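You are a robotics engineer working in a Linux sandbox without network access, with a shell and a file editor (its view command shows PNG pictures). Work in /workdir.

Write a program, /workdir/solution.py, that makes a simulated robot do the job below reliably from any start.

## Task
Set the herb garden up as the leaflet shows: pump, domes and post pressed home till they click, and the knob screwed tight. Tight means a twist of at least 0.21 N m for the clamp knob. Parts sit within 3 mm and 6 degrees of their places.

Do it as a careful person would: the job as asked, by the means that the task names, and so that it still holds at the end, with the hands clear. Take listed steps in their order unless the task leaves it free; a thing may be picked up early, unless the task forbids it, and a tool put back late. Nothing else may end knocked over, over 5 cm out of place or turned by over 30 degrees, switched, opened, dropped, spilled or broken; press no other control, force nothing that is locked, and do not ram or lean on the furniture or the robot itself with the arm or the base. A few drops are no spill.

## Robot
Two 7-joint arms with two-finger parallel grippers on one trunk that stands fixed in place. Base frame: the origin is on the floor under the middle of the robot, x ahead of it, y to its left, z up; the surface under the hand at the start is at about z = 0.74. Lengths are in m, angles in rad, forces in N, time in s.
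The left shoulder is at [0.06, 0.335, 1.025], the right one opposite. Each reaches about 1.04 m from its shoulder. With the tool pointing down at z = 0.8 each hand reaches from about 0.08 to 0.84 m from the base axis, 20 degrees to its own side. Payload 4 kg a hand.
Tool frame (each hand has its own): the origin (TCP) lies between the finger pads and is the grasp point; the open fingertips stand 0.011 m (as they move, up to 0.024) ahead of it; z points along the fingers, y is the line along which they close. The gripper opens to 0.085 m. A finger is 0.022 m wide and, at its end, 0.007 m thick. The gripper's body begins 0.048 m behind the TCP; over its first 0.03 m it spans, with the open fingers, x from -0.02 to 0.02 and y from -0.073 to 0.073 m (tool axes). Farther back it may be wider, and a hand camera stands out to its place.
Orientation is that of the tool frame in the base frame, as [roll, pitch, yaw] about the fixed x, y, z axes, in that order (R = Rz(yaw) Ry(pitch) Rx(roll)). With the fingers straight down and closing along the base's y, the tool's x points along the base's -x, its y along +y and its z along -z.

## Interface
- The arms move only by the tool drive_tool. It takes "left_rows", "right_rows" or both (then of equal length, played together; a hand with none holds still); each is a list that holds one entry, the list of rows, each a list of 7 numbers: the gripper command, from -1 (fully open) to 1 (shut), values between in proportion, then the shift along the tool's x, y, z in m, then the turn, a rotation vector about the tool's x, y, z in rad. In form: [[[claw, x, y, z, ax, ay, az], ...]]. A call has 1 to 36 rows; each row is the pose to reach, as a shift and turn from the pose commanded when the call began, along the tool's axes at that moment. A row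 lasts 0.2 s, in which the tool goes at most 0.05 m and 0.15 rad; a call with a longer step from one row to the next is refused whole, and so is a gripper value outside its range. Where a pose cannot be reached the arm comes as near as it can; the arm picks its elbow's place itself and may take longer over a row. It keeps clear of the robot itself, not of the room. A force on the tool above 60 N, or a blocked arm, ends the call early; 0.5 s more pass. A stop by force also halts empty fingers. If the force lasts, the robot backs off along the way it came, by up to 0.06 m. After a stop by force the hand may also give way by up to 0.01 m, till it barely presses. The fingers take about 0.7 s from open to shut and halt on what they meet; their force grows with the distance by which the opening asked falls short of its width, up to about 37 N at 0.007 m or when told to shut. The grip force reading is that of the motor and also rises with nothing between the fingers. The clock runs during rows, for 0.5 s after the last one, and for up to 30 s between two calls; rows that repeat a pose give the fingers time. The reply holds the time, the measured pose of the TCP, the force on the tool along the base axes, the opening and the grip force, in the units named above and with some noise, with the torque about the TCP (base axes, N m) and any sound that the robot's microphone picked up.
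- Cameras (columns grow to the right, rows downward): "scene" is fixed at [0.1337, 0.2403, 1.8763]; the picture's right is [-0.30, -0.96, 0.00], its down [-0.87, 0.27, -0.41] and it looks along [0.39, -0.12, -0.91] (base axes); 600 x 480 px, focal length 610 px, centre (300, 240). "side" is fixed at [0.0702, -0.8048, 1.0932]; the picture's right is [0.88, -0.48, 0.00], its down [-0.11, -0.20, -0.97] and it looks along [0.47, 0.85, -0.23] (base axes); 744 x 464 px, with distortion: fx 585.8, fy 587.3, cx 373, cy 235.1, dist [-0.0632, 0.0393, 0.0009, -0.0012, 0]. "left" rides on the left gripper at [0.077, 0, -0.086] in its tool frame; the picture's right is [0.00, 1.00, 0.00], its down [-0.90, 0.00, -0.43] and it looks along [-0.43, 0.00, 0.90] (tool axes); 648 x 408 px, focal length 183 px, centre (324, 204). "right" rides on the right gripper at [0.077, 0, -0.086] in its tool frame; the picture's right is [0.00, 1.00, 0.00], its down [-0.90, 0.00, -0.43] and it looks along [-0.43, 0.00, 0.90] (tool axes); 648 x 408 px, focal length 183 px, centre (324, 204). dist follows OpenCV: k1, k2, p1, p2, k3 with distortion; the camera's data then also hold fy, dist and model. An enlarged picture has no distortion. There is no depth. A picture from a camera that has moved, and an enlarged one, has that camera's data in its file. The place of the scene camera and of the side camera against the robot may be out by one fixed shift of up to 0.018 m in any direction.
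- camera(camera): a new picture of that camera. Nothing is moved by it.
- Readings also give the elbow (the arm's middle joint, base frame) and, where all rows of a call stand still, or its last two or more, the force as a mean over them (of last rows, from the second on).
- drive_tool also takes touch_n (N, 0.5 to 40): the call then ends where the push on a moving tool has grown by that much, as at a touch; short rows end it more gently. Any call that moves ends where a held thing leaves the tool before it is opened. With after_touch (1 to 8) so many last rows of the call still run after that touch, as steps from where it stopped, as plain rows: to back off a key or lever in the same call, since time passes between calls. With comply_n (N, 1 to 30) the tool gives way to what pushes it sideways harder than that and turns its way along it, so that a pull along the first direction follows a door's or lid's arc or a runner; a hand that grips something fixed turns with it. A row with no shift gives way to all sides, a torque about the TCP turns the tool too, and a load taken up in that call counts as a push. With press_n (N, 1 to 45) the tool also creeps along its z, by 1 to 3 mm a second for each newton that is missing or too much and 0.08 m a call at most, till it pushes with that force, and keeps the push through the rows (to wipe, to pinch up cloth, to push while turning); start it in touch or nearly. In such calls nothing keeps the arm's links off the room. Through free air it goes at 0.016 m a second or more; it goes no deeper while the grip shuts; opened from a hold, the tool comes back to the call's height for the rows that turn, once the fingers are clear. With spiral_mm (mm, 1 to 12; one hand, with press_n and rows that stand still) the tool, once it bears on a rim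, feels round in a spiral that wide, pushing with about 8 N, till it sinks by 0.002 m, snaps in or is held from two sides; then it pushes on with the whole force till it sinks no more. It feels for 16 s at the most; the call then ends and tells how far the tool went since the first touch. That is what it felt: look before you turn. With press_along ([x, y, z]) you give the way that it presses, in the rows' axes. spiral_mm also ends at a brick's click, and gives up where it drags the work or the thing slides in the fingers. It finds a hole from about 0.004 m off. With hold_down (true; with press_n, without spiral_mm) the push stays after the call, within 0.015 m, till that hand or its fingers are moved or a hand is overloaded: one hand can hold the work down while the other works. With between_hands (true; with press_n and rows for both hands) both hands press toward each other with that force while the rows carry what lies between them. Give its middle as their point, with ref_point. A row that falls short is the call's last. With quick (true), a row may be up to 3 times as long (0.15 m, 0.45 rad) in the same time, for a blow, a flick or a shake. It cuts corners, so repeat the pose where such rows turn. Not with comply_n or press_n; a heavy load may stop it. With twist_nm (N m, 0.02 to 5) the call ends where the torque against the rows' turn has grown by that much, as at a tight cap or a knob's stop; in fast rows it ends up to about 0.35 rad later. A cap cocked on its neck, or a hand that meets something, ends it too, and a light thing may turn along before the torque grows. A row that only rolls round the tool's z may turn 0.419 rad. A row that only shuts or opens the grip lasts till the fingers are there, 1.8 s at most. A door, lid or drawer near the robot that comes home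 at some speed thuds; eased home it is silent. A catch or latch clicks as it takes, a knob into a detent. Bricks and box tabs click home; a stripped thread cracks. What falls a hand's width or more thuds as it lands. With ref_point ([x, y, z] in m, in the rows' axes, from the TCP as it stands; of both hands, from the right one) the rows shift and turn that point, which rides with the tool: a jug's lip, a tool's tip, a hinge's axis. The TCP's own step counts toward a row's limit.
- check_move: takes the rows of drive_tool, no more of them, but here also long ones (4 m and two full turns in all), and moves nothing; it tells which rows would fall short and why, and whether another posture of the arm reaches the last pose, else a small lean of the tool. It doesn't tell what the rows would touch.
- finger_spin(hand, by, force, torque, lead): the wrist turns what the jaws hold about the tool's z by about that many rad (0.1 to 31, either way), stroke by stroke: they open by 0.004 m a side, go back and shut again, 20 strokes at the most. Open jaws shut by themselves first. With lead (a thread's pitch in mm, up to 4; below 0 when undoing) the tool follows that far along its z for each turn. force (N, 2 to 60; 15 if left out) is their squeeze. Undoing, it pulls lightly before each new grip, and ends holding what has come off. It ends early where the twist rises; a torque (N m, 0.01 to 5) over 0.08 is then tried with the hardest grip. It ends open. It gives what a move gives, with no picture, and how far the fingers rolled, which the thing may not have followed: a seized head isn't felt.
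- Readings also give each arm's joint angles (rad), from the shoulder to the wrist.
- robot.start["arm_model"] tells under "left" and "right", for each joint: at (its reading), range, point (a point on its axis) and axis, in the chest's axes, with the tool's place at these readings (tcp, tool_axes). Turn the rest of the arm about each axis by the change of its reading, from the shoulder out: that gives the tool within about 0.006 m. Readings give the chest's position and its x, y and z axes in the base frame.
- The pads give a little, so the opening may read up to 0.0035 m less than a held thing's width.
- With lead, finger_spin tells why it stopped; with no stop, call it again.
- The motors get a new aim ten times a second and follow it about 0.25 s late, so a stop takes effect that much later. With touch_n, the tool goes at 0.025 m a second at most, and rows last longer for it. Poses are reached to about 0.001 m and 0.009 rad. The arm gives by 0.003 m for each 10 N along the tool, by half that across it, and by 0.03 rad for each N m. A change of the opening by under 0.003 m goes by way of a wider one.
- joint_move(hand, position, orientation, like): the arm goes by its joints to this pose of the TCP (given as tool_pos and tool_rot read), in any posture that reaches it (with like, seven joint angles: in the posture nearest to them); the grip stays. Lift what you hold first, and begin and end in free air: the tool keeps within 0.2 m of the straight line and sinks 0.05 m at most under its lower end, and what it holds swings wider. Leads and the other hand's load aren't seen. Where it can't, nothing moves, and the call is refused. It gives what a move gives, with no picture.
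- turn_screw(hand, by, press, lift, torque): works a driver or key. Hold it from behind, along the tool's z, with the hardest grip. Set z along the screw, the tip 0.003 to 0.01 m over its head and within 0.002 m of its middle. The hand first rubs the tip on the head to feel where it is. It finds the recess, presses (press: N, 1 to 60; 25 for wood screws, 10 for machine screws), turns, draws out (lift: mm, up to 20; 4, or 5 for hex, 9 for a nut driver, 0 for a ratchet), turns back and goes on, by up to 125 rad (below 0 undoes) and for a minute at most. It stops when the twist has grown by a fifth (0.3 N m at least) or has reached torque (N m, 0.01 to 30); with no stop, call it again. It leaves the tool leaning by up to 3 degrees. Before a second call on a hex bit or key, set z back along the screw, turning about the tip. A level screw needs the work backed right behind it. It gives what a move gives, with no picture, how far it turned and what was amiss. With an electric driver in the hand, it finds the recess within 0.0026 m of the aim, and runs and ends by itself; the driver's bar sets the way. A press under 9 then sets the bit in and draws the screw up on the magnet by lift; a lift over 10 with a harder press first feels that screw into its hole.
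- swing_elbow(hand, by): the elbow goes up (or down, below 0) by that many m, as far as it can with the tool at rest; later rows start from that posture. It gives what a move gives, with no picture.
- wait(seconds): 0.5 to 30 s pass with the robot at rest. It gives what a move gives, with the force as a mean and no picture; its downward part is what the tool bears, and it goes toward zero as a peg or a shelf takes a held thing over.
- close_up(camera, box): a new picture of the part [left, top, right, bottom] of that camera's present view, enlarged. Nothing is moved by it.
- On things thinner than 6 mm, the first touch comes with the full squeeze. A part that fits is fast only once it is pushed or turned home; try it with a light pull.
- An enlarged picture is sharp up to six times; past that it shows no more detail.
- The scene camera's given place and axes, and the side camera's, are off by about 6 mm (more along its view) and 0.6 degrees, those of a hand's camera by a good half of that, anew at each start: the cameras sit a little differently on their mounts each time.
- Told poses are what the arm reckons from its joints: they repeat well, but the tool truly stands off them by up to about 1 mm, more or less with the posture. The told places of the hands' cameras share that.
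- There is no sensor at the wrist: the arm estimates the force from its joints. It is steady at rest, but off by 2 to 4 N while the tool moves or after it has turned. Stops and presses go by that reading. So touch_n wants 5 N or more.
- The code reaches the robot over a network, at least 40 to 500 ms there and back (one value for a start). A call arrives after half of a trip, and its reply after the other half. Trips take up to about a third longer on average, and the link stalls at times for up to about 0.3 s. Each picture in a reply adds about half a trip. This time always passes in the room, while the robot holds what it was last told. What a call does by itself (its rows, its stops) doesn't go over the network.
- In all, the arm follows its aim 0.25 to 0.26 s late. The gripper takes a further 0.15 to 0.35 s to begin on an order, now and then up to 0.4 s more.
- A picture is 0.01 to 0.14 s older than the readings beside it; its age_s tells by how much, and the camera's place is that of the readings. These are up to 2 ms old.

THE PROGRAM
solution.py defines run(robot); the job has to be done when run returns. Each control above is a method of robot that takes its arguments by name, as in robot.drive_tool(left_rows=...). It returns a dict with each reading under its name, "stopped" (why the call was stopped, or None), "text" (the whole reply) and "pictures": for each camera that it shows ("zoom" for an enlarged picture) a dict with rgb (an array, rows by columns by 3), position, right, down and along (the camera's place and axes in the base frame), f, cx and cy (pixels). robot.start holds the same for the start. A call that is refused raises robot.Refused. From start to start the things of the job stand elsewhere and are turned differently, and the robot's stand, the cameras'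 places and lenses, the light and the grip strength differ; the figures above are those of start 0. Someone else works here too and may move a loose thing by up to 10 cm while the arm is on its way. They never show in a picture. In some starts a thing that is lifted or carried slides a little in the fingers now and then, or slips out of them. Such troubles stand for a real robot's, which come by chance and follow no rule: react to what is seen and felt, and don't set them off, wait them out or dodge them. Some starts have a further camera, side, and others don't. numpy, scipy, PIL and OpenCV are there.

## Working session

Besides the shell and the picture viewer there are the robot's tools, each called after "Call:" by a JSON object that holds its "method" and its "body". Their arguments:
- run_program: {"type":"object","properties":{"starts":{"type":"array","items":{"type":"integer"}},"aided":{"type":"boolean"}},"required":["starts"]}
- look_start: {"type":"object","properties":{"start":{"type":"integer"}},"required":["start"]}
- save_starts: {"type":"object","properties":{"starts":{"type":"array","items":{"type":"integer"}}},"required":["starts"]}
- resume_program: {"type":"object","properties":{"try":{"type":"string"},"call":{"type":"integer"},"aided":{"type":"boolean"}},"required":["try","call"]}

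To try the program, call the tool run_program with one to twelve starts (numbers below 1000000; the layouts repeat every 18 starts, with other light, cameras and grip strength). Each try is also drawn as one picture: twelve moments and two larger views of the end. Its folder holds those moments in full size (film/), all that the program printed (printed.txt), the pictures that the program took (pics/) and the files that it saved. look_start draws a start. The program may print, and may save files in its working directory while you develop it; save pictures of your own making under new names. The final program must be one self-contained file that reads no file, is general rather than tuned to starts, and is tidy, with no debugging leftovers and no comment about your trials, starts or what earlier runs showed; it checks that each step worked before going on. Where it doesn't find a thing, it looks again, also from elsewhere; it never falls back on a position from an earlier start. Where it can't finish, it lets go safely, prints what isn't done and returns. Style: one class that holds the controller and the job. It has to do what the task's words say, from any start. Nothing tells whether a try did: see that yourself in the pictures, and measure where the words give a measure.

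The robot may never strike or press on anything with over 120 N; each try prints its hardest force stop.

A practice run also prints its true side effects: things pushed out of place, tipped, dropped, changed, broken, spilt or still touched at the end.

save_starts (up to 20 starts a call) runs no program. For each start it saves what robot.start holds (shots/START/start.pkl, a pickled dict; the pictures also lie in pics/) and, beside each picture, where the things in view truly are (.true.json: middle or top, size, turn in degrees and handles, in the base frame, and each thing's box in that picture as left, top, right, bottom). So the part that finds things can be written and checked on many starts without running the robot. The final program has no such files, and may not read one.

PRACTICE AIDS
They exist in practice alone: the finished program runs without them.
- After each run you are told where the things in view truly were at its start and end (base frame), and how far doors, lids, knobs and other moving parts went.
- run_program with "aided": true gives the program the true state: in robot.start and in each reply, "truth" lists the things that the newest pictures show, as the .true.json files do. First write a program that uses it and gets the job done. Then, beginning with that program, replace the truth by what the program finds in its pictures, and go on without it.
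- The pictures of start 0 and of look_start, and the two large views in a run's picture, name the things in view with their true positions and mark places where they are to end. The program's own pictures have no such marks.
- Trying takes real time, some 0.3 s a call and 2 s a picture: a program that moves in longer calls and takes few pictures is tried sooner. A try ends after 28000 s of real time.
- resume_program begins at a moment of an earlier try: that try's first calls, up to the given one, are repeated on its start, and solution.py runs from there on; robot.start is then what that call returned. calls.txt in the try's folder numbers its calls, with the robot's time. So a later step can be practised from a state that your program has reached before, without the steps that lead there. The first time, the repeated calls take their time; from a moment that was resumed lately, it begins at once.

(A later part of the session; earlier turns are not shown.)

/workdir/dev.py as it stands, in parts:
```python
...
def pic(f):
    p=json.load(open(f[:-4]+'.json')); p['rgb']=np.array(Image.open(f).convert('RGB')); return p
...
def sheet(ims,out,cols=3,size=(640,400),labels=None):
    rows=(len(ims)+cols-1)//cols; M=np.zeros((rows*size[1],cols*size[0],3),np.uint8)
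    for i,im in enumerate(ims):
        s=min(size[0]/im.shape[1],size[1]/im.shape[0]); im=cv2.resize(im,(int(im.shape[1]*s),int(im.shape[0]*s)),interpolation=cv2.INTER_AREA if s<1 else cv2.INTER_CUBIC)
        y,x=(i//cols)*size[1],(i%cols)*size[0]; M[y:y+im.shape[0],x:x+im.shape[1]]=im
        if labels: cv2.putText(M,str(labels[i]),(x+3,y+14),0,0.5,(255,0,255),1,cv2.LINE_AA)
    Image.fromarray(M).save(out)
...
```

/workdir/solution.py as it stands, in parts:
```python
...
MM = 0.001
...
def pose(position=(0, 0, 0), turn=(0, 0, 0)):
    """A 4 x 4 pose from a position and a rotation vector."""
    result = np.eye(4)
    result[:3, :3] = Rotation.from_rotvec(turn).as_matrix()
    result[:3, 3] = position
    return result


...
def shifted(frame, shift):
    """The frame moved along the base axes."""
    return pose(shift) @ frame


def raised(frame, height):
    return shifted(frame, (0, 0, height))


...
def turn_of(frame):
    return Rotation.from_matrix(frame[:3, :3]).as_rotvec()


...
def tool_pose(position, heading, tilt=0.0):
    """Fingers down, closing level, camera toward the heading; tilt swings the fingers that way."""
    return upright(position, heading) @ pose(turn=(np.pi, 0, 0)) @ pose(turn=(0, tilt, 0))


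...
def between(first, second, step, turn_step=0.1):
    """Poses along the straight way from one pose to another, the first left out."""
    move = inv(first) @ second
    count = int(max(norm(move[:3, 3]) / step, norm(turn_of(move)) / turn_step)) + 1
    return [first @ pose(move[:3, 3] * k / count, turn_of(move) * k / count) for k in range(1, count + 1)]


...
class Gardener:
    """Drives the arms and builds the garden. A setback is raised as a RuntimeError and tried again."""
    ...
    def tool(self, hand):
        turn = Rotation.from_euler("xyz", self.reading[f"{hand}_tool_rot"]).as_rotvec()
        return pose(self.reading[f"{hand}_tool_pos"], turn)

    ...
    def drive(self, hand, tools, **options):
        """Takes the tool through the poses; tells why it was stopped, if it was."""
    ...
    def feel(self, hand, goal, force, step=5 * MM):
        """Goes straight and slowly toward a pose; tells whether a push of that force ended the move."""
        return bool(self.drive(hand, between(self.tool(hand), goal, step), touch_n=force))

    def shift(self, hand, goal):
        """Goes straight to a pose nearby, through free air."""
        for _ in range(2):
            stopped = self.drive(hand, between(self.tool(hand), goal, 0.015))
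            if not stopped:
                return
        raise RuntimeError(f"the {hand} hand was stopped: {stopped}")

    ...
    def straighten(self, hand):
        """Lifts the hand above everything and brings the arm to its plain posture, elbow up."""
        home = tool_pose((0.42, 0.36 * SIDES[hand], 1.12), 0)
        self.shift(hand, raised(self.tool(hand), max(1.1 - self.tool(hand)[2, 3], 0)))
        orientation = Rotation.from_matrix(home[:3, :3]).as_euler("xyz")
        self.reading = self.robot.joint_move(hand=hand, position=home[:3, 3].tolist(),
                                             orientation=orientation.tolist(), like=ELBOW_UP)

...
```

```bash
cd /workdir && awk '/PLAN post/{f=1} f' runs/012_start4/log.txt | sed -e 's/ q \[[^]]*\]//' | cut -c1-190 | head -150
```

```text
  PLAN post [799.5 273.8 746.0|y84.1 l0.0] left grip [  0.   0. 158.] head -6>7 tilt 25>25 to [626.6 62.2 785.0|y96.6 l0.0] cost 0.4 0.0s #319
      #320 t589.7 l drive 12  [0.7926, 0.2749, 0.9915] F [0.9, -1.5, -1.6] w 0.0375
      #322 t590.7 l drive 1  [0.7926, 0.2747, 0.9837] F [0.6, -0.2, -0.6] w 0.0375
      #323 t594.0 l drive 13 12 [0.7932, 0.2742, 0.9229] F [0.3, -0.3, 0.3] w 0.0375
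      #324 t595.2 l drive 3 12 [0.7934, 0.274, 0.918] F [-0.3, 0.4, 0.7] w 0.0375
      #325 t596.0 l drive 1  [0.7923, 0.275, 0.9189] F [-0.1, 0.4, -0.2] w 0.0375
      #326 t596.7 l drive 1  [0.7934, 0.2745, 0.9177] F [-0.5, 0.9, 0.0] w 0.0375
      #327 t597.5 l drive 1  [0.7922, 0.2742, 0.9195] F [0.2, 0.4, -0.7] w 0.0375
      #328 t598.4 l drive 1  [0.793, 0.2745, 0.9174] F [-0.4, 0.1, -0.9] w 0.0375
     trim (-0.2 0.0 0.9|-0.4 0.1 0.1)
      #329 t600.0 l drive 1  [0.793, 0.2745, 0.9174] F [-0.6, 0.0, -0.6] w 0.0201
      #330 t601.0 l drive 2  [0.793, 0.2745, 0.9174] F [-0.6, 0.1, -0.6] w 0.0201
  TAKE True w 20.1
      #331 t602.8 l drive 6  [0.7931, 0.2743, 0.9928] F [0.2, 0.7, -1.8] w 0.0201
      #332 t606.2 l drive 14  [0.5997, 0.0624, 1.0501] F [-0.5, -0.8, -1.1] w 0.0201
   fit post pic 333 0.72 (0.8 -1.0 0.4|0.2 -0.3 0.1)  ERR(-1.1 -0.2 -0.3 y-0.6 tilt1)
   fit post pic 333 0.74 (1.7 -2.1 -4.7|-0.2 -0.7 0.3)  ERR(-0.7 0.2 -5.4 y-0.3 tilt1)
   settle tank pic 333 0.65 col 1.00 0.53 (-0.0 -0.8 0.0|0.0 0.0 0.4)  ERR(1.1 -0.2 -0.0 y-0.0 tilt0)
      #334 t607.6 l drive 2  [0.6178, 0.0618, 1.0492] F [0.0, -1.1, -1.3] w 0.0201
      #335 t608.4 l drive 1  [0.6177, 0.0613, 1.0503] F [0.7, -0.2, -1.6] w 0.0201
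     trim (0.2 0.5 -0.4|0.1 -0.1 0.1)
      #336 t611.1 l drive 11 8 [0.6178, 0.0617, 0.9964] F [-0.1, 0.2, -1.3] w 0.0201
      #337 t611.9 l drive 1  [0.6177, 0.0617, 0.9972] F [0.0, 0.1, -1.5] w 0.0201
      #338 t612.7 l drive 1  [0.6174, 0.0618, 0.9968] F [-0.8, -1.1, -1.7] w 0.0201
      #339 t613.5 l drive 1  [0.6178, 0.0621, 0.9968] F [-0.7, -1.2, -1.8] w 0.0201
      #340 t614.3 l drive 1  [0.6177, 0.0621, 0.9974] F [-0.8, -0.8, -1.8] w 0.0201
     trim (0.3 -0.3 -0.4|0.1 0.3 0.1)
      #341 t616.2 l drive 24 7 [0.6178, 0.062, 0.9912] F [-0.3, 0.8, 1.2] w 0.0201 stopped in row 7 (left hand): the force on the tool changed by as much as was asked; the commanded pose now
      #342 t618.2 l drive 22 14 [0.617, 0.0616, 0.9912] F [-0.3, 0.4, -0.1] w 0.0201 stopped in row 7 (left hand): the force on the tool changed by as much as was asked; the commanded pose n
  PUSH post False click False off (0.7 -1.0 34.4|-0.6 -0.3 0.0) #342 t618
      #343 t619.6 l drive 4  [0.6184, 0.062, 1.0492] F [1.7, 0.9, -0.7] w 0.0201
      #344 t620.8 l drive 3  [0.5974, 0.0625, 1.0499] F [0.8, 1.0, 0.4] w 0.0201
   fit post pic 345 0.76 (-0.0 -0.2 0.1|-0.1 -0.0 0.0)  ERR(-0.9 -0.2 -0.1 y-0.3 tilt0)
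   fit post pic 345 0.79 (0.1 -0.0 -4.7|0.0 -0.1 0.3)  ERR(-0.9 -0.2 -4.9 y-0.0 tilt0)
   settle tank pic 345 0.68 col 1.00 0.53 (0.2 -0.0 0.0|0.0 0.0 -0.0)  ERR(1.1 -0.4 -0.0 y-0.0 tilt0)
      #346 t622.2 l drive 2  [0.6182, 0.0611, 1.0496] F [-0.5, 0.4, -1.3] w 0.0201
     trim (0.3 0.6 0.3|0.3 0.1 0.0)
      #347 t625.2 l drive 11 8 [0.6177, 0.0613, 0.9966] F [0.8, 1.1, 1.2] w 0.0201
      #348 t626.0 l drive 1  [0.6177, 0.0621, 0.9968] F [0.7, 1.3, 1.1] w 0.0201
      #349 t626.7 l drive 1  [0.6178, 0.0609, 0.9971] F [0.9, 1.0, 0.4] w 0.0201
      #350 t627.5 l drive 1  [0.6175, 0.0626, 0.9964] F [1.3, 0.0, -0.5] w 0.0201
      #351 t628.3 l drive 1  [0.6176, 0.0609, 0.9975] F [1.6, -1.2, -0.4] w 0.0201
     trim (0.1 0.7 -0.8|-0.0 0.1 -0.2)
      #352 t630.5 l drive 24 7 [0.6171, 0.0608, 0.9886] F [-1.4, 0.4, -0.8] w 0.0201 stopped in row 8 (left hand): the force on the tool changed by as much as was asked; the commanded pose n
      #353 t635.3 l drive 21 14 [0.6182, 0.0614, 0.9574] F [-4.6, 1.1, 11.7] w 0.0201
      #354 t637.2 l drive 7 22 [0.6171, 0.0612, 0.9563] F [-10.0, 3.2, 25.2] w 0.0201 heard: snap
  PUSH post True click True off (0.0 -2.1 -0.3|-0.9 -0.1 0.0) #354 t637
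      #355 t639.8 l drive 1  [0.6168, 0.0614, 0.9562] F [-0.2, -0.1, -0.4] w 0.0301
      #356 t640.8 l drive 2  [0.6167, 0.0614, 0.9562] F [-0.2, -0.1, -0.4] w 0.0301
      #357 t642.8 l drive 7  [0.618, 0.0624, 1.0292] F [1.2, -0.1, -1.6] w 0.0301
      #358 t643.7 l drive 2  [0.6173, 0.0617, 1.0493] F [0.7, -0.6, -0.7] w 0.0301
   fit post pic 359 0.77 (-1.2 -0.1 -8.1|-0.9 0.5 0.4)  ERR(-0.8 -0.0 -8.6 y0.3 tilt0)
  PLAN hood [664.0 456.6 740.0|y-108.8 l0.0] left grip [ 0. 37. 10.] head -19>7 tilt 0>0 to [559.5 54.3 955.0|y-83.0 l0.0] cost 0.0 0.1s #359
      #360 t648.4 l drive 17  [0.699, 0.4439, 0.8382] F [0.3, 1.2, 0.1] w 0.0499
   settle hood pic 361 0.67 col 0.87 0.97 (-0.8 5.9 0.0|0.0 0.0 -0.2)  ERR(3.3 -1.3 0.0 y-0.1 tilt0)
      #362 t649.4 l drive 1  [0.7057, 0.4436, 0.8303] F [-0.1, 1.4, 0.2] w 0.0499
      #363 t652.6 l drive 13 12 [0.7054, 0.4428, 0.7696] F [0.3, -0.7, 1.2] w 0.0499
      #364 t653.8 l drive 3 12 [0.7044, 0.4433, 0.7657] F [0.0, -0.5, 0.1] w 0.0499
      #365 t654.6 l drive 1  [0.7052, 0.4439, 0.7661] F [0.5, -1.3, -1.2] w 0.0499
      #366 t655.4 l drive 1  [0.7042, 0.4423, 0.7643] F [0.8, -0.9, -1.2] w 0.0499
      #367 t656.1 l drive 1  [0.7049, 0.444, 0.7655] F [0.2, -1.0, -1.1] w 0.0499
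      #368 t656.9 l drive 1  [0.7052, 0.4438, 0.765] F [0.0, -0.7, -1.0] w 0.0499
     trim (0.2 -0.5 0.2|0.1 -0.3 -0.0)
      #369 t658.3 l drive 1  [0.705, 0.4437, 0.765] F [0.1, -0.3, -0.5] w 0.0319
      #370 t659.2 l drive 2  [0.7052, 0.4436, 0.765] F [-0.8, -0.3, 1.3] w 0.0319
  TAKE True w 31.9
      #371 t660.8 l drive 5  [0.7055, 0.4433, 0.8398] F [-0.3, -0.6, -2.1] w 0.0319
      #372 t666.3 l drive 23  [0.5791, 0.0477, 1.03] F [-0.1, 0.0, -2.8] w 0.0319
   fit hood pic 373 0.37 (-0.2 0.0 -1.6|1.5 0.2 -0.1)  ERR(3.0 0.9 -0.9 y-0.3 tilt0)
   fit hood pic 373 0.54 (0.1 -4.3 -4.8|2.5 -0.0 0.1)  ERR(-1.5 0.2 -3.5 y-0.1 tilt0)
   settle tank pic 373 0.69 col 1.00 0.93 (-0.3 -0.5 0.0|0.0 0.0 -0.1)  ERR(0.6 -0.2 -0.0 y-0.2 tilt0)
   fit post pic 373 0.64 (-0.6 0.3 0.0|0.5 0.3 0.4)  ERR(-0.3 0.5 -0.5 y0.2 tilt0)
      #374 t667.8 l drive 2  [0.6006, 0.0598, 1.0332] F [-1.1, -1.3, -2.3] w 0.0319
      #375 t668.5 l drive 1  [0.5998, 0.0584, 1.0327] F [-0.9, -0.9, -2.2] w 0.0319
     trim (-0.2 0.4 0.2|-0.2 -0.0 -0.1)
      #376 t670.3 l drive 6 8 [0.5998, 0.0589, 1.007] F [0.9, 0.5, -0.3] w 0.0319
      #377 t671.1 l drive 1  [0.5999, 0.0595, 1.0063] F [1.4, 0.9, -0.2] w 0.0319
      #378 t671.9 l drive 1  [0.6, 0.0582, 1.0073] F [2.0, 1.0, -0.2] w 0.0319
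      #379 t672.6 l drive 1  [0.6003, 0.0597, 1.007] F [1.2, 0.8, -0.4] w 0.0319
      #380 t673.4 l drive 1  [0.6001, 0.0583, 1.0065] F [1.0, 1.1, -1.2] w 0.0319
     trim (0.1 0.6 0.4|-0.1 0.2 -0.1)
      #381 t677.0 l drive 15 7 [0.6, 0.0586, 0.9809] F [-1.8, 1.0, 5.1] w 0.0319
  PUSH hood True click False off (0.2 0.3 -2.5|0.7 -0.2 -0.2) #381 t677
      #382 t678.6 l drive 1  [0.5999, 0.0586, 0.9808] F [-0.9, 0.2, 0.9] w 0.0418
      #383 t679.6 l drive 2  [0.5999, 0.0586, 0.9808] F [-0.9, 0.2, 0.8] w 0.0418
      #384 t681.0 l drive 4  [0.6003, 0.0582, 1.0278] F [-0.4, 0.0, -0.4] w 0.0418
   fit hood pic 385 0.65 (-0.2 1.3 -6.3|4.3 -0.1 -0.3)  ERR(-0.9 -0.5 -3.4 y-0.1 tilt3)
  PLAN knob [534.7 215.4 740.0|y-0.0 l0.0] left grip [ 0.  0. 11.] head 75>82 tilt -12>-12 to [625.2 62.5 981.0|y6.8 l0.0] cost 0.7 0.4s #385
      #386 t686.0 l drive 17  [0.5354, 0.2193, 0.8424] F [-1.1, -1.3, 1.5] w 0.048
   settle knob pic 387 0.80 col 0.93 1.00 (0.3 -1.2 0.0|0.0 0.0 0.0)  ERR(-0.0 -0.8 0.0 tilt0)
      #388 t687.0 l drive 1  [0.5356, 0.2166, 0.8337] F [-0.3, -1.0, 1.8] w 0.048
      #389 t690.2 l drive 13 12 [0.536, 0.2186, 0.773] F [0.9, 0.9, 2.2] w 0.048
      #390 t691.4 l drive 3 12 [0.5356, 0.2175, 0.7677] F [0.0, 0.5, -0.9] w 0.048
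     trim (-0.2 -0.2 0.5|0.0 -0.0 0.1)
      #391 t693.2 l drive 1  [0.5361, 0.2176, 0.7681] F [-0.1, 0.0, -1.4] w 0.0304
      #392 t694.2 l drive 2  [0.5361, 0.2176, 0.7681] F [-0.1, 0.0, -1.3] w 0.0304
  TAKE True w 30.4
      #393 t695.8 l drive 5  [0.536, 0.2177, 0.8425] F [-0.6, -1.7, -3.8] w 0.0304
      #394 t699.3 l drive 14  [0.6065, 0.0652, 1.031] F [-0.6, 0.8, -3.0] w 0.0304
   fit knob pic 395 0.73 (-0.0 -0.5 -0.4|0.3 -0.0 -0.1)  ERR(-0.2 -1.0 -0.2 tilt0)
   fit knob pic 395 0.79 (-0.5 -2.4 -1.8|-0.6 0.2 -0.1)  ERR(-0.4 -2.8 -1.6 tilt0)
   settle tank pic 395 0.52 col 1.00 0.30 (0.3 3.0 -0.0|0.0 0.0 -1.6)  ERR(3.7 -0.7 -0.0 y-1.7 tilt0)
   fit post pic 395 0.65 (0.1 -0.2 -0.0|1.3 1.3 0.3)  ERR(1.2 -4.0 -0.6 y-1.4 tilt0)
      #396 t700.6 l drive 2  [0.6241, 0.061, 1.0338] F [-1.4, -0.3, -1.9] w 0.0304
     trim (0.3 -0.5 -0.8|-0.2 -0.2 -0.4)
      #397 t701.8 l drive 3 8 [0.6248, 0.0605, 1.0217] F [1.2, 0.0, -0.6] w 0.0304
      #398 t702.5 l drive 1  [0.6235, 0.0601, 1.0219] F [1.0, 0.1, -1.5] w 0.0304
      #399 t703.3 l drive 1  [0.6253, 0.0607, 1.022] F [0.5, 0.1, -1.5] w 0.0304
      #400 t704.1 l drive 1  [0.6243, 0.0606, 1.0221] F [0.1, 0.5, -1.4] w 0.0304
      #401 t704.9 l drive 1  [0.6242, 0.0607, 1.0216] F [0.2, 0.5, -1.5] w 0.0304
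     trim (0.2 -0.3 0.4|0.1 0.3 0.0)
      #402 t706.9 l drive 9 7 [0.6248, 0.0604, 1.0161] F [0.3, 0.6, 1.4] w 0.0304 stopped in row 7 (left hand): the force on the tool changed by as much as was asked; the commanded pose now 
      #403 t708.8 l drive 7 10 [0.6245, 0.0606, 1.0161] F [-0.6, 0.1, 0.4] w 0.0304 stopped in row 6 (left hand): the force on the tool changed by as much as was asked; the commanded pose no
  PUSH knob False click False off (0.2 -0.0 5.1|-0.5 -0.1 -0.1) #403 t709
      #404 t709.8 l drive 2  [0.6241, 0.0611, 1.0319] F [0.2, -0.5, -0.5] w 0.0304
      #405 t711.1 l drive 3  [0.6097, 0.0659, 1.034] F [0.0, -1.0, 1.8] w 0.0304
   fit knob pic 406 0.80 (-0.0 0.0 0.0|0.0 0.0 -0.1)  ERR(-0.0 -2.5 -1.6 tilt1)
   fit knob pic 406 0.80 (-0.0 0.0 0.0|0.0 0.0 -0.2)  ERR(-0.0 -2.5 -1.6 tilt1)
   settle tank pic 406 0.52 col 1.00 0.33 (-0.4 -0.3 0.0|0.0 0.0 0.2)  ERR(3.3 -0.3 -0.0 y-1.5 tilt0)
   fit post pic 406 0.69 (0.1 -0.4 -0.0|1.2 1.1 -0.2)  ERR(0.7 -2.9 -0.5 y-1.7 tilt0)
      #407 t712.2 l drive 1  [0.6236, 0.0617, 1.0329] F [0.0, -0.5, -1.0] w 0.0304
     trim (-0.5 -0.5 0.2|0.2 -0.2 -0.2)
      #408 t713.4 l drive 3 8 [0.625, 0.0628, 1.0216] F [0.7, -0.5, 0.8] w 0.0304
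      #409 t714.2 l drive 1  [0.6238, 0.0625, 1.0229] F [1.2, -0.5, 0.4] w 0.0304
      #410 t715.0 l drive 1  [0.6244, 0.0617, 1.021] F [0.4, -0.6, 0.5] w 0.0304
      #411 t715.7 l drive 1  [0.624, 0.0619, 1.0224] F [0.4, -0.6, -0.2] w 0.0304
      #412 t716.5 l drive 1  [0.6241, 0.062, 1.0219] F [0.1, -0.4, -0.1] w 0.0304
     trim (-0.1 -0.0 0.1|0.1 0.1 -0.2)
      #413 t718.6 l drive 9 7 [0.624, 0.0629, 1.0153] F [-0.5, 0.5, 1.9] w 0.0304 stopped in row 8 (left hand): the force on the tool changed by as much as was asked; the commanded pose now 
      #414 t720.4 l drive 6 10 [0.6243, 0.0632, 1.0148] F [-0.2, 1.5, -0.2] w 0.0304 stopped in row 6 (left hand): the force on the tool changed by as much as was asked; the commanded pose n
  PUSH knob False click False off (0.6 1.1 3.7|0.1 -0.5 -0.0) #414 t720
      #415 t721.4 l drive 2  [0.6234, 0.0615, 1.0325] F [0.5, 0.6, -2.0] w 0.0304
      #416 t722.8 l drive 3  [0.609, 0.0674, 1.0337] F [1.1, -0.3, 0.9] w 0.0304
   fit knob pic 417 0.79 (-0.0 0.0 0.0|0.0 0.1 -0.1)  ERR(0.2 -2.2 -1.2 tilt1)
   fit knob pic 417 0.80 (-0.0 0.1 0.1|0.0 0.1 -0.2)  ERR(0.2 -2.2 -1.2 tilt1)
   settle tank pic 417 0.50 col 1.00 0.33 (0.3 -3.0 -0.0|0.0 0.0 -0.1)  ERR(0.4 -0.9 -0.0 y-1.6 tilt0)
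   fit post pic 417 0.74 (0.1 -0.0 -0.0|0.1 1.0 0.2)  ERR(0.2 -3.3 -0.5 y-1.4 tilt0)
      #418 t724.0 l drive 2  [0.6258, 0.0617, 1.032] F [0.3, -0.1, -0.9] w 0.0304
      #419 t724.8 l drive 1  [0.6265, 0.0617, 1.0343] F [1.2, -0.4, -0.7] w 0.0304
      #420 t725.6 l drive 1  [0.6257, 0.063, 1.0324] F [1.2, -0.5, -0.3] w 0.0304
      #421 t726.4 l drive 1  [0.626, 0.0619, 1.0324] F [1.3, -0.1, -0.2] w 0.0304
     trim (-0.0 0.2 0.6|0.3 0.5 0.4)
      #422 t727.5 l drive 3 8 [0.6256, 0.0618, 1.0229] F [-1.5, -0.2, 0.9] w 0.0304
      #423 t728.3 l drive 1  [0.6253, 0.0618, 1.0213] F [-0.9, -0.5, 0.5] w 0.0304
      #424 t729.1 l drive 1  [0.6266, 0.0618, 1.0228] F [-0.2, -0.9, -0.4] w 0.0304
      #425 t729.9 l drive 1  [0.6254, 0.0628, 1.0215] F [0.4, -2.1, -0.4] w 0.0304
      #426 t730.7 l drive 1  [0.6255, 0.0615, 1.0233] F [0.7, -1.6, -0.6] w 0.0304
     trim (-0.8 -0.2 -1.1|-0.0 -0.0 -0.1)
      #427 t732.8 l drive 10 7 [0.6262, 0.0623, 1.0159] F [-1.5, 0.6, 0.6] w 0.0304 stopped in row 8 (left hand): the force on the tool changed by as much as was asked; the commanded pose no
      #428 t734.4 l drive 6 10 [0.6261, 0.0625, 1.0157] F [-0.2, 1.2, 0.1] w 0.0304 stopped in row 6 (left hand): the force on the tool changed by as much as was asked; the commanded pose no
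```

```bash
cd /workdir && awk '/#428 /{f=1} f' runs/012_start4/log.txt | sed -e 's/ q \[[^]]*\]//' | grep -v 'drive [12]  ' | cut -c1-170 | head -90
```

```text
      #428 t734.4 l drive 6 10 [0.6261, 0.0625, 1.0157] F [-0.2, 1.2, 0.1] w 0.0304 stopped in row 6 (left hand): the force on the tool changed by as much as was asked; t
  PUSH knob False click False off (0.3 0.5 4.7|-0.0 0.1 0.1) #428 t734
Setback: the knob does not go onto its seat
      #430 t743.1 l drive 35  [0.3806, -0.1764, 0.8439] F [-0.4, 2.8, 0.3] w 0.0304
   fit knob pic 431 0.80 (-0.1 -0.0 0.0|-0.2 0.1 -0.0)  ERR(0.8 2.9 -1.9 tilt1)
   fit knob pic 431 0.79 (-0.1 0.0 0.0|-0.2 0.2 -0.1)  ERR(0.8 2.9 -1.9 tilt1)
      #432 t744.7 l drive 4  [0.379, -0.1752, 0.7899] F [0.5, 2.4, 0.0] w 0.0304
      #433 t748.4 l drive 13 7 [0.3792, -0.1758, 0.7683] F [-1.0, 0.1, 0.7] w 0.0304 stopped in row 13 (left hand): the force on the tool changed by as much as was asked;
      #436 t752.2 l drive 5  [0.379, -0.1757, 0.8432] F [-0.4, 0.2, -0.7] w 0.0484
  PLAN knob [380.0 -170.0 740.0|y180.0 l0.0] left grip [ 0.  0. 11.] head -90>5 tilt 12>12 to [625.2 60.6 981.0|y-84.6 l0.0] cost 0.2 0.4s #436
      #437 t754.8 l drive 8  [0.38, -0.167, 0.8431] F [0.9, -1.0, 0.4] w 0.0484
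   settle knob pic 438 0.73 col 0.97 1.00 (0.3 2.5 0.0|0.0 0.0 0.0)  ERR(-0.3 0.5 0.0 tilt0)
      #440 t759.0 l drive 13 12 [0.3798, -0.1688, 0.7724] F [-1.1, -2.3, 1.0] w 0.0484
      #441 t760.1 l drive 3 12 [0.3799, -0.1686, 0.7688] F [-1.2, 0.6, -0.7] w 0.0484
     trim (0.1 -0.6 0.0|-0.3 -0.1 0.0)
  TAKE True w 29.5
      #445 t765.0 l drive 6  [0.3791, -0.1683, 0.8428] F [-0.6, 1.6, -2.9] w 0.0295
      #446 t770.0 l drive 21  [0.6001, 0.0609, 1.0318] F [0.1, 0.8, -4.4] w 0.0295
   fit knob pic 447 0.71 (0.1 0.1 -0.4|0.2 0.1 0.0)  ERR(-0.2 0.2 -0.4 tilt1)
   fit knob pic 447 0.75 (0.1 -0.5 -1.7|-0.1 0.2 -0.0)  ERR(-0.7 0.2 -1.7 tilt1)
   settle tank pic 447 0.58 col 1.00 0.93 (-0.0 0.4 -0.0|0.0 0.0 1.4)  ERR(0.7 -0.4 -0.0 y-0.2 tilt0)
   fit post pic 447 0.72 (-0.1 -0.6 -0.0|1.8 -0.2 -0.3)  ERR(-3.5 0.2 -0.6 y-0.5 tilt0)
     trim (-0.1 0.9 -0.3|-0.1 0.1 0.1)
      #450 t773.2 l drive 3 8 [0.6139, 0.0622, 1.0205] F [-0.9, -0.1, 0.6] w 0.0295
     trim (-0.1 0.6 -0.1|-0.2 -0.5 0.1)
      #455 t778.3 l drive 9 7 [0.614, 0.0618, 1.0159] F [-0.3, 0.3, 0.6] w 0.0295 stopped in row 7 (left hand): the force on the tool changed by as much as was asked; the
      #456 t780.0 l drive 7 10 [0.6139, 0.0615, 1.0158] F [-0.1, 0.6, -0.1] w 0.0295 stopped in row 6 (left hand): the force on the tool changed by as much as was asked; 
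  PUSH knob False click False off (0.3 0.4 6.6|0.5 -0.1 -0.0) #456 t780
      #458 t782.4 l drive 3  [0.6015, 0.0616, 1.0323] F [-0.8, -1.5, -1.4] w 0.0295
   fit knob pic 459 0.74 (-0.0 -0.1 -0.3|0.1 -0.0 0.0)  ERR(-0.7 -0.4 -0.3 tilt0)
   fit knob pic 459 0.77 (-0.0 -0.6 -1.3|-0.3 0.1 0.0)  ERR(-1.2 -0.4 -1.3 tilt0)
   settle tank pic 459 0.58 col 1.00 0.93 (0.2 0.5 0.0|0.0 0.0 0.0)  ERR(1.2 -0.5 -0.0 y-0.2 tilt0)
   fit post pic 459 0.76 (-0.2 -0.6 -0.0|1.5 -0.0 -0.3)  ERR(-2.5 0.0 -0.5 y-0.6 tilt0)
     trim (-0.6 0.0 -0.7|0.1 0.2 0.1)
      #462 t785.6 l drive 3 8 [0.616, 0.0614, 1.0206] F [-0.4, -0.9, 1.2] w 0.0295
     trim (0.3 0.0 0.1|0.1 0.0 0.1)
      #463 t787.6 l drive 9 7 [0.6153, 0.0615, 1.0156] F [0.9, 0.0, 0.0] w 0.0295 stopped in row 7 (left hand): the force on the tool changed by as much as was asked; the
      #464 t789.4 l drive 7 10 [0.6156, 0.0614, 1.0157] F [-1.0, 1.1, 0.1] w 0.0295 stopped in row 6 (left hand): the force on the tool changed by as much as was asked; t
  PUSH knob False click False off (0.1 0.0 6.1|-0.1 -0.2 0.0) #464 t789
      #466 t791.7 l drive 3  [0.6027, 0.062, 1.0324] F [-0.4, 0.4, -1.5] w 0.0295
   fit knob pic 467 0.75 (0.0 -0.1 -0.2|-0.0 0.0 0.0)  ERR(-0.6 0.3 -0.5 tilt0)
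   fit knob pic 467 0.77 (-0.0 -0.6 -1.1|-0.4 0.1 0.0)  ERR(-0.9 0.3 -1.4 tilt0)
   settle tank pic 467 0.59 col 1.00 0.93 (0.0 -0.2 0.0|0.0 0.0 0.0)  ERR(1.1 -0.6 -0.0 y-0.2 tilt0)
   fit post pic 467 0.74 (-0.2 -0.6 -0.0|1.7 -0.0 -0.3)  ERR(-2.9 -0.1 -0.5 y-0.5 tilt0)
     trim (-0.4 -0.1 0.3|0.3 -0.2 0.0)
      #469 t794.0 l drive 3 8 [0.6158, 0.0612, 1.0205] F [1.0, 0.5, 0.8] w 0.0295
     trim (-0.8 0.3 0.9|0.2 0.1 0.0)
      #474 t799.0 l drive 8 7 [0.6149, 0.061, 1.0155] F [-1.2, 0.5, -0.1] w 0.0295 stopped in row 6 (left hand): the force on the tool changed by as much as was asked; th
      #475 t800.8 l drive 7 10 [0.6148, 0.0608, 1.0156] F [0.5, 0.2, 1.4] w 0.0295 stopped in row 6 (left hand): the force on the tool changed by as much as was asked; th
  PUSH knob False click False off (0.6 -0.1 5.8|-0.1 -0.4 -0.0) #475 t801
Setback: the knob does not go onto its seat
      #477 t806.8 l drive 22  [0.3796, -0.1658, 0.8431] F [0.7, 0.2, 2.7] w 0.0295
   fit knob pic 478 0.73 (0.0 0.0 -0.1|0.3 -0.1 0.0)  ERR(0.0 0.7 -0.6 tilt0)
   fit knob pic 478 0.70 (-0.0 -0.6 -2.7|1.1 0.1 -0.0)  ERR(0.1 1.5 -3.2 tilt0)
      #479 t808.4 l drive 4  [0.3802, -0.167, 0.7897] F [-0.8, -0.7, 2.3] w 0.0295
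      #480 t812.1 l drive 14 7 [0.3805, -0.1673, 0.7678] F [1.1, 0.7, 1.1] w 0.0295 stopped in row 14 (left hand): the force on the tool changed by as much as was asked; 
      #483 t815.9 l drive 5  [0.38, -0.1672, 0.8431] F [0.3, 1.3, -1.0] w 0.0487
  PLAN knob [380.0 -170.0 740.0|y180.0 l0.0] left grip [ 0.  0. 11.] head -90>7 tilt 12>12 to [625.7 62.1 981.0|y-83.2 l0.0] cost 0.2 0.4s #483
   settle knob pic 485 0.69 col 0.97 1.00 (0.2 0.3 0.0|0.0 0.0 0.0)  ERR(-0.2 0.7 0.0 tilt0)
      #487 t821.4 l drive 13 12 [0.3804, -0.1669, 0.773] F [0.9, -1.0, 0.8] w 0.0487
      #488 t822.6 l drive 3 12 [0.3804, -0.1663, 0.7674] F [0.5, 0.9, 0.4] w 0.0487
     trim (0.2 0.2 -0.5|-0.1 0.2 0.0)
  TAKE True w 29.5
      #495 t830.0 l drive 5  [0.3797, -0.1667, 0.8438] F [0.6, 0.7, -1.6] w 0.0295
      #496 t835.1 l drive 21  [0.6015, 0.0604, 1.0331] F [0.8, 1.1, -2.3] w 0.0295
   fit knob pic 497 0.70 (0.1 0.0 -0.5|0.2 0.0 0.0)  ERR(-0.8 0.0 -0.3 tilt0)
   fit knob pic 497 0.76 (0.1 -0.9 -2.2|-0.4 0.1 0.0)  ERR(-1.6 -0.1 -2.0 tilt0)
   settle tank pic 497 0.56 col 1.00 0.93 (-0.2 -0.2 0.0|0.0 0.0 0.0)  ERR(0.8 -0.3 -0.0 y-0.2 tilt0)
   fit post pic 497 0.70 (-0.2 -0.5 -0.0|1.7 0.1 -0.0)  ERR(-3.0 -0.1 -0.6 y-0.2 tilt0)
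     trim (-0.3 -0.0 -0.7|-0.4 0.1 0.3)
      #500 t838.4 l drive 3 8 [0.6149, 0.0615, 1.0218] F [0.1, 0.8, 2.2] w 0.0295
     trim (0.0 0.4 0.5|-0.3 -0.3 -0.1)
      #505 t843.8 l drive 9 7 [0.6155, 0.0608, 1.016] F [-0.4, 0.0, 0.5] w 0.0295 stopped in row 8 (left hand): the force on the tool changed by as much as was asked; the
      #506 t845.5 l drive 6 10 [0.6157, 0.0603, 1.016] F [-0.2, 0.0, 1.0] w 0.0295 stopped in row 5 (left hand): the force on the tool changed by as much as was asked; th
  PUSH knob False click False off (0.6 0.6 4.9|0.2 0.1 0.1) #506 t846
      #508 t847.8 l drive 3  [0.6022, 0.0617, 1.0328] F [0.5, -0.4, 1.2] w 0.0295
   fit knob pic 509 0.75 (-0.0 0.0 0.0|0.0 0.1 -0.0)  ERR(-0.5 0.2 -1.5 tilt0)
   fit knob pic 509 0.75 (-0.1 0.0 0.0|0.0 0.2 -0.0)  ERR(-0.5 0.2 -1.5 tilt0)
   settle tank pic 509 0.58 col 1.00 0.90 (-0.0 0.3 0.0|0.0 0.0 -0.1)  ERR(1.1 -0.3 -0.0 y-0.3 tilt0)
   fit post pic 509 0.70 (0.6 0.2 0.0|1.3 -0.4 -0.1)  ERR(-1.3 0.1 -0.5 y-0.4 tilt0)
     trim (-0.9 0.2 -0.4|0.0 -0.2 0.2)
      #514 t852.7 l drive 3 8 [0.618, 0.0621, 1.0219] F [-0.8, 0.8, 1.7] w 0.0295
     trim (-0.3 0.3 -0.5|0.0 0.3 0.0)
      #519 t858.4 l drive 9 7 [0.62, 0.0621, 1.0092] F [2.8, -1.9, 1.7] w 0.0295 stopped in row 9 (left hand): the force on the tool changed by as much as was asked; the 
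  PUSH knob True click False off (0.5 2.1 -2.0|0.2 0.0 -0.1) #519 t858
      #522 t861.7 l drive 3  [0.6178, 0.0617, 1.0491] F [0.4, -0.2, 0.1] w 0.0403
   fit knob pic 523 0.81 (0.8 2.2 -2.6|-1.0 -0.2 0.0)  ERR(-1.1 0.0 -2.6 tilt0)
      #524 t864.8 l drive 9  [0.6264, 0.0631, 1.0392] F [-0.1, -0.3, 1.9] w 0.0484
   settle knob pic 525 0.77 col 0.99 1.00 (-0.4 -1.3 0.0|0.0 0.0 -0.0)  ERR(-0.5 0.6 -0.0 tilt0)
      #526 t866.9 l drive 7 12 [0.6246, 0.0626, 1.0044] F [0.4, 0.7, -0.1] w 0.0484
```

```bash
cd /workdir && awk '/#526 /{f=1} f' runs/012_start4/log.txt | sed -e 's/ q \[[^]]*\]//' | cut -c1-230 | head -40; ls runs/012_start4/pics | tail -30; sed -n 445,449p runs/012_start4/calls.txt | cut -c1-150
```

```text
      #526 t866.9 l drive 7 12 [0.6246, 0.0626, 1.0044] F [0.4, 0.7, -0.1] w 0.0484
      #527 t867.7 l drive 1  [0.6246, 0.0624, 1.0048] F [0.4, 0.7, -0.1] w 0.0484
      #528 t868.5 l drive 1  [0.6243, 0.0623, 1.0042] F [0.1, 0.3, 0.0] w 0.0484
      #529 t869.2 l drive 1  [0.624, 0.0626, 1.0037] F [0.6, 0.2, -0.7] w 0.0484
      #530 t870.2 l drive 1  [0.6242, 0.0627, 1.0048] F [0.3, 0.1, -0.5] w 0.0484
     trim (-0.3 0.0 -0.5|0.0 -0.0 -0.1)
      #531 t934.5 l finge 0  [0.6249, 0.0625, 1.0031] F [0.3, 0.3, 4.5] w 0.0443 fingers rolled: 15.533 strokes: 6
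      #532 t941.1 l drive 30 12 [0.6249, 0.0622, 1.0039] F [-0.5, -0.6, -4.7] w 0.0484
      #533 t941.9 l drive 1  [0.6247, 0.0627, 1.0038] F [-0.2, 0.0, -4.7] w 0.0484
      #534 t942.6 l drive 1  [0.6242, 0.0627, 1.0047] F [0.6, 0.2, -4.8] w 0.0484
      #535 t943.4 l drive 1  [0.6244, 0.063, 1.0042] F [0.4, 0.1, -4.9] w 0.0484
      #536 t944.2 l drive 1  [0.6242, 0.0614, 1.0044] F [0.7, 0.6, -5.1] w 0.0484
     trim (0.3 1.2 -0.1|0.1 0.0 0.2)
      #537 t1009.5 l finge 0  [0.6244, 0.0622, 1.002] F [0.7, -0.6, 0.3] w 0.0453 fingers rolled: 15.533 strokes: 6
      #538 t1016.1 l drive 30 12 [0.6242, 0.0625, 1.0041] F [-0.8, 0.1, -4.9] w 0.0484
      #539 t1016.9 l drive 1  [0.6242, 0.0625, 1.0043] F [-1.5, 0.6, -4.8] w 0.0484
      #540 t1017.7 l drive 1  [0.6242, 0.0626, 1.0044] F [-1.5, 0.6, -5.0] w 0.0484
     trim (-0.3 0.1 -0.1|-0.0 0.1 -0.1)
      #541 t1060.2 l finge 0  [0.6249, 0.0623, 1.0038] F [0.1, 0.1, -5.0] w 0.0456 fingers rolled: 6.772 strokes: 5 stopped: the twist at the wrist rose to the torque asked for
      #542 t1061.5 l drive 1  [0.6249, 0.0623, 1.0038] F [0.0, 0.1, -5.1] w 0.0487
      #543 t1062.5 l drive 2  [0.6249, 0.0623, 1.0038] F [-0.1, 0.1, -5.0] w 0.0487
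      #544 t1063.7 l drive 3  [0.6252, 0.0623, 1.0333] F [-0.8, -0.4, -7.2] w 0.0487
      #545 t1069.8 l drive 28  [0.1976, 0.5987, 1.0991] F [0.2, -0.3, -4.3] w 0.0487
END left [] tight True cpu 63
432_left.json
432_left.png
440_zoom.json
440_zoom.png
451_zoom.json
451_zoom.png
463_zoom.json
463_zoom.png
477_zoom.json
477_zoom.png
484_left.json
484_left.png
494_zoom.json
494_zoom.png
506_zoom.json
506_zoom.png
514_zoom.json
514_zoom.png
526_zoom.json
526_zoom.png
533_left.json
533_left.png
545_zoom.json
545_zoom.png
558_zoom.json
558_zoom.png
572_zoom.json
572_zoom.png
574_zoom.json
574_zoom.png
445 765.0 s drive_tool
446 770.0 s drive_tool
447 770.1 s close_up
448 771.3 s drive_tool
449 772.0 s drive_tool
```

```bash
cd /workdir && cat >> dev.py <<'EOF'
def pics_of(run):
    calls=[int(l.split()[0]) for l in open(f'{run}/calls.txt') if l.split() and l.split()[-1] in('camera','close_up')]
    files=sorted([f for f in glob.glob(f'{run}/pics/*.png') if not os.path.basename(f).startswith('000_')],key=lambda f:int(os.path.basename(f).split('_')[0]))
    assert len(calls)==len(files),(len(calls),len(files))
    return dict(zip(calls,files))
EOF
cat > tools/show.py <<'EOF'
"usage: show.py run cols call..."
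import sys; sys.path.insert(0,'/workdir')
from dev import *
run=glob.glob(f'runs/{sys.argv[1]}*')[0] if not os.path.isdir('runs/'+sys.argv[1]) else 'runs/'+sys.argv[1]
P=pics_of(run); cs=[int(a) for a in sys.argv[3:]]; cols=int(sys.argv[2])
sheet([pic(P[c])['rgb'] for c in cs],'v/s.png',cols,(648,408) if cols<3 else (500,315),cs)
EOF
python tools/show.py 012_start4 2 333 373 395 447
```

```text
(no output)
```

View /workdir/v/s.png

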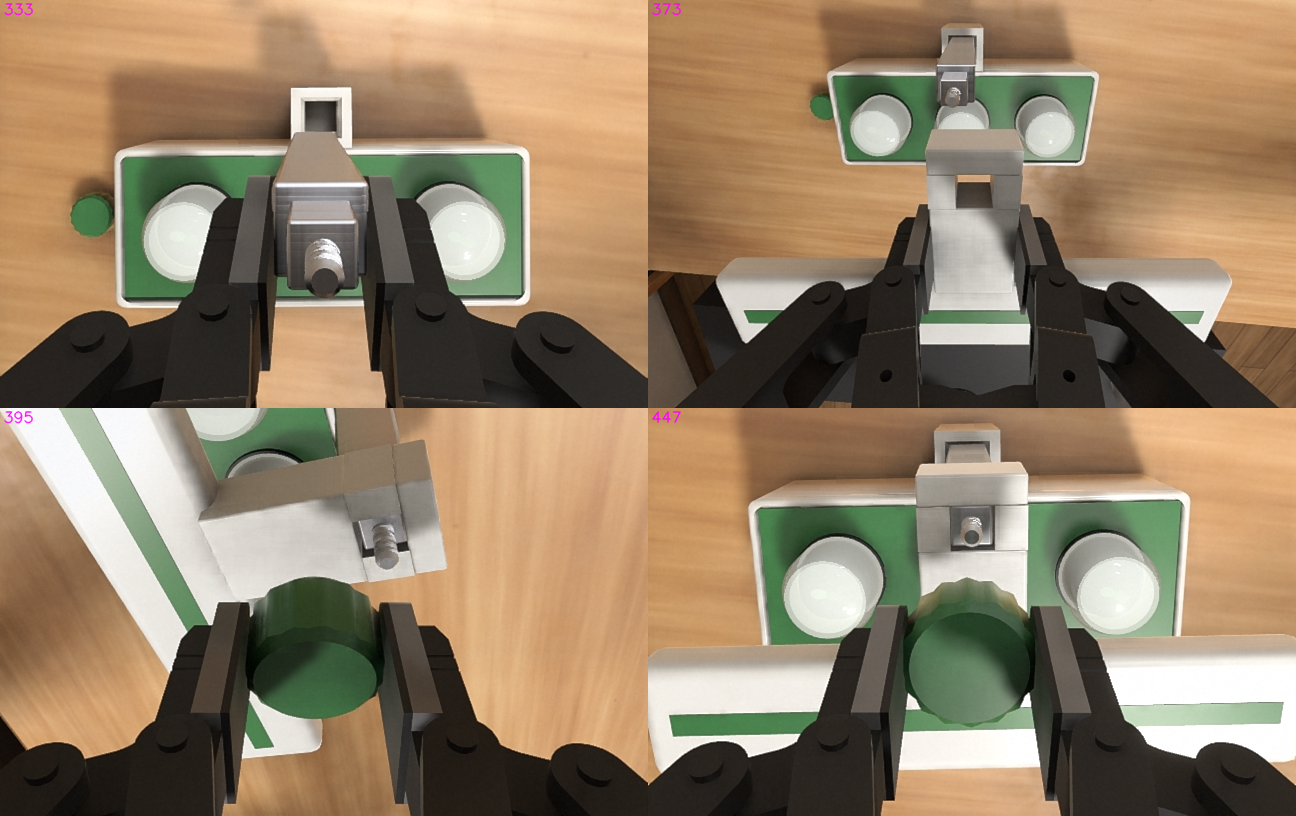

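```bash
cd /workdir && cat src/*.py > solution.py && cat >> solution.py <<'EOF'

def run(robot):
    import sys
    sys.stdout = open('log.txt', 'w', buffering=1)
    np.set_printoptions(precision=2, suppress=True, linewidth=200)
    g = Gardener(robot); h = 'left'
    g.straighten(h); g.straighten('right')
    rng = np.random.default_rng(0)
    def err(goal):
        t = g.tool(h); return np.r_[(t - goal)[:3, 3] / MM, np.degrees(turn_of(t @ inv(goal)))]
    base = tool_pose((0.65, 0.08, 1.02), 0.1, 0.3)
    g.shift(h, base)
    for size in (0.1, 0.3, 1.0):
        for sgn in (1, 1, 1, 1, -1, -1, -1, -1):
            t = g.tool(h); g.drive(h, [shifted(t, (sgn * size * MM, 0, 0))]); print('step', sgn * size, err(t))
    for n in (1, 3):
      for gain in (1, 0.5, 0.3):
        E = []
        for k in range(5):
            goal = tool_pose((0.6 + 0.1 * rng.random(), 0.2 * rng.random(), 1.0), rng.normal() * 0.3, 0.4 * rng.random())
            g.shift(h, raised(goal, 0.04)); g.feel(h, goal, 8); e = [err(goal)]
            for _ in range(4):
                t = g.tool(h); m = inv(t) @ goal
                g.drive(h, [t @ pose(gain * m[:3, 3], gain * turn_of(m))] * n); e.append(err(goal))
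            g.feel(h, raised(g.tool(h), -6 * MM), 8, 2 * MM); e.append(err(raised(goal, -6 * MM)))
            E.append(e)
        E = np.array(E)
        print('rows', n, 'gain', gain, 'xy', np.sqrt((E[..., :2] ** 2).sum(-1).mean(0)), 'z', np.sqrt((E[..., 2] ** 2).mean(0)), 'rot', np.sqrt((E[..., 3:] ** 2).sum(-1).mean(0)))
EOF
```

```text
(no output)
```

Call:
{"method": "run_program", "body": {"starts": [4], "aided": true}}

```text
start 4: the program crashed; ended at 74 s after 52 calls; force stops 0; side effects: none; picture: runs/013_start4/film.png
truly, at the start (base frame, m): herb garden tank middle [0.721, 0.081, 0.78], turned -83.0 degrees; planting deck middle [0.494, 0.424, 0.746], turned 83.0 degrees; net basket middle [0.571, -0.081, 0.765], turned 51.0 degrees; basil seed plug middle [0.721, -0.219, 0.769], turned -113.0 degrees; net basket middle [0.4, -0.235, 0.765], turned -59.0 degrees; basil seed plug middle [0.485, -0.266, 0.769], turned -157.0 degrees; net basket middle [0.772, -0.346, 0.765], turned -14.0 degrees; basil seed plug middle [0.913, -0.213, 0.769], turned 77.0 degrees; grow light hood middle [0.695, 0.447, 0.75], turned -109.0 degrees; water pump middle [0.526, 0.118, 0.755], turned 94.0 degrees; grow dome middle [0.444, 0.128, 0.76], turned 174.0 degrees; grow dome middle [0.466, -0.121, 0.76], turned -38.0 degrees; grow dome middle [0.782, -0.106, 0.76], turned -39.0 degrees; lamp post middle [0.802, 0.273, 0.847], turned -96.0 degrees; clamp knob middle [0.535, 0.215, 0.75], turned 137.0 degrees
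truly, at the end (base frame, m): herb garden tank middle [0.721, 0.081, 0.78], turned -83.0 degrees; planting deck middle [0.494, 0.424, 0.746], turned 83.0 degrees; net basket middle [0.571, -0.081, 0.765], turned 51.0 degrees; basil seed plug middle [0.721, -0.219, 0.769], turned -113.0 degrees; net basket middle [0.4, -0.235, 0.765], turned -59.0 degrees; basil seed plug middle [0.485, -0.266, 0.769], turned -157.0 degrees; net basket middle [0.772, -0.346, 0.765], turned -14.0 degrees; basil seed plug middle [0.913, -0.213, 0.769], turned 77.0 degrees; grow light hood middle [0.695, 0.447, 0.75], turned -109.0 degrees; water pump middle [0.526, 0.118, 0.755], turned 94.0 degrees; grow dome middle [0.444, 0.128, 0.76], turned 174.0 degrees; grow dome middle [0.466, -0.121, 0.76], turned -38.0 degrees; grow dome middle [0.782, -0.106, 0.76], turned -39.0 degrees; lamp post middle [0.802, 0.273, 0.847], turned -96.0 degrees; clamp knob middle [0.535, 0.215, 0.75], turned 137.0 degrees; herb garden leaflet middle [0.953, 0.074, 0.873], turned -90.0 degrees
Traceback (most recent call last):
  File "solution.py", line 1307, in run
    g.shift(h, raised(goal, 0.04)); g.feel(h, goal, 8); e = [err(goal)]
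    ~~~~~~~^^^^^^^^^^^^^^^^^^^^^^^
  File "solution.py", line 834, in shift
    raise RuntimeError(f"the {hand} hand was stopped: {stopped}")
RuntimeError: the left hand was stopped: out of reach
```

```bash
cd /workdir; cat runs/013_start4/log.txt
```

```text
step 0.1 [ 0.    0.2   0.2  -0.05 -0.01 -0.02]
step 0.1 [ 0.1  0.   0.   0.  -0.   0. ]
step 0.1 [ 0.  0.  0.  0. -0.  0.]
step 0.1 [ 0.  0.  0.  0. -0.  0.]
step -0.1 [-0.1  0.   0.   0.  -0.   0. ]
step -0.1 [ 0.1  0.   0.   0.  -0.   0. ]
step -0.1 [ 0.  0.  0.  0. -0.  0.]
step -0.1 [ 0.  0.  0.  0. -0.  0.]
step 0.3 [ 0.  0.  0.  0. -0.  0.]
step 0.3 [ 1.1  0.   0.2  0.  -0.   0. ]
step 0.3 [ 0.   0.  -0.1  0.  -0.   0. ]
step 0.3 [ 0.   0.   0.1  0.  -0.   0. ]
step -0.3 [ 0.  0.  0.  0. -0.  0.]
step -0.3 [ 0.  0.  0.  0. -0.  0.]
step -0.3 [-1.2 -0.1  0.   0.  -0.   0. ]
step -0.3 [ 0.1  0.1  0.   0.  -0.   0. ]
step 1.0 [ 1.1  0.1 -0.2  0.  -0.   0. ]
step 1.0 [ 1.1  0.4 -0.2  0.  -0.   0. ]
step 1.0 [ 1.1 -0.1 -0.1  0.  -0.   0. ]
step 1.0 [ 0.9  0.2  0.   0.  -0.   0. ]
step -1.0 [-1.2 -0.4  0.2  0.  -0.   0. ]
step -1.0 [-0.9  0.   0.1  0.  -0.   0. ]
step -1.0 [-0.9 -0.2  0.4  0.  -0.   0. ]
step -1.0 [-1.   0.  -0.2  0.  -0.   0. ]
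```

```bash
cd /workdir && cat src/*.py > solution.py && cat >> solution.py <<'EOF'

def run(robot):
    import sys
    sys.stdout = open('log.txt', 'w', buffering=1)
    np.set_printoptions(precision=2, suppress=True, linewidth=200)
    g = Gardener(robot); h = 'left'
    g.straighten(h); g.straighten('right')
    rng = np.random.default_rng(0)
    def err(goal):
        t = g.tool(h); return np.r_[(t - goal)[:3, 3] / MM, np.degrees(turn_of(t @ inv(goal)))]
    def lower(goal, step):
        g.drive(h, between(raised(goal, (g.tool(h) - goal)[2, 3]), goal, step), touch_n=8); return err(goal)
    for step in (2 * MM, 3.5 * MM, 5 * MM):
        E = []
        for k in range(8):
            goal = tool_pose((0.5 + 0.12 * rng.random(), 0.05 + 0.2 * rng.random(), 0.98), rng.normal() * 0.3, 0.1 + 0.4 * rng.random())
            g.shift(h, raised(goal, 0.05)); e = [err(raised(goal, 0.05)), lower(raised(goal, 5 * MM), 5 * MM)]
            for z in (0, -5, -10): e.append(lower(raised(goal, z * MM), step))
            E.append(e)
        E = np.array(E)
        print('step', step, 'xy', np.sqrt((E[..., :2] ** 2).sum(-1).mean(0)), 'z', np.sqrt((E[..., 2] ** 2).mean(0)), 'rot', np.sqrt((E[..., 3:] ** 2).sum(-1).mean(0)))
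        print(E[0])
EOF
```

```text
(no output)
```

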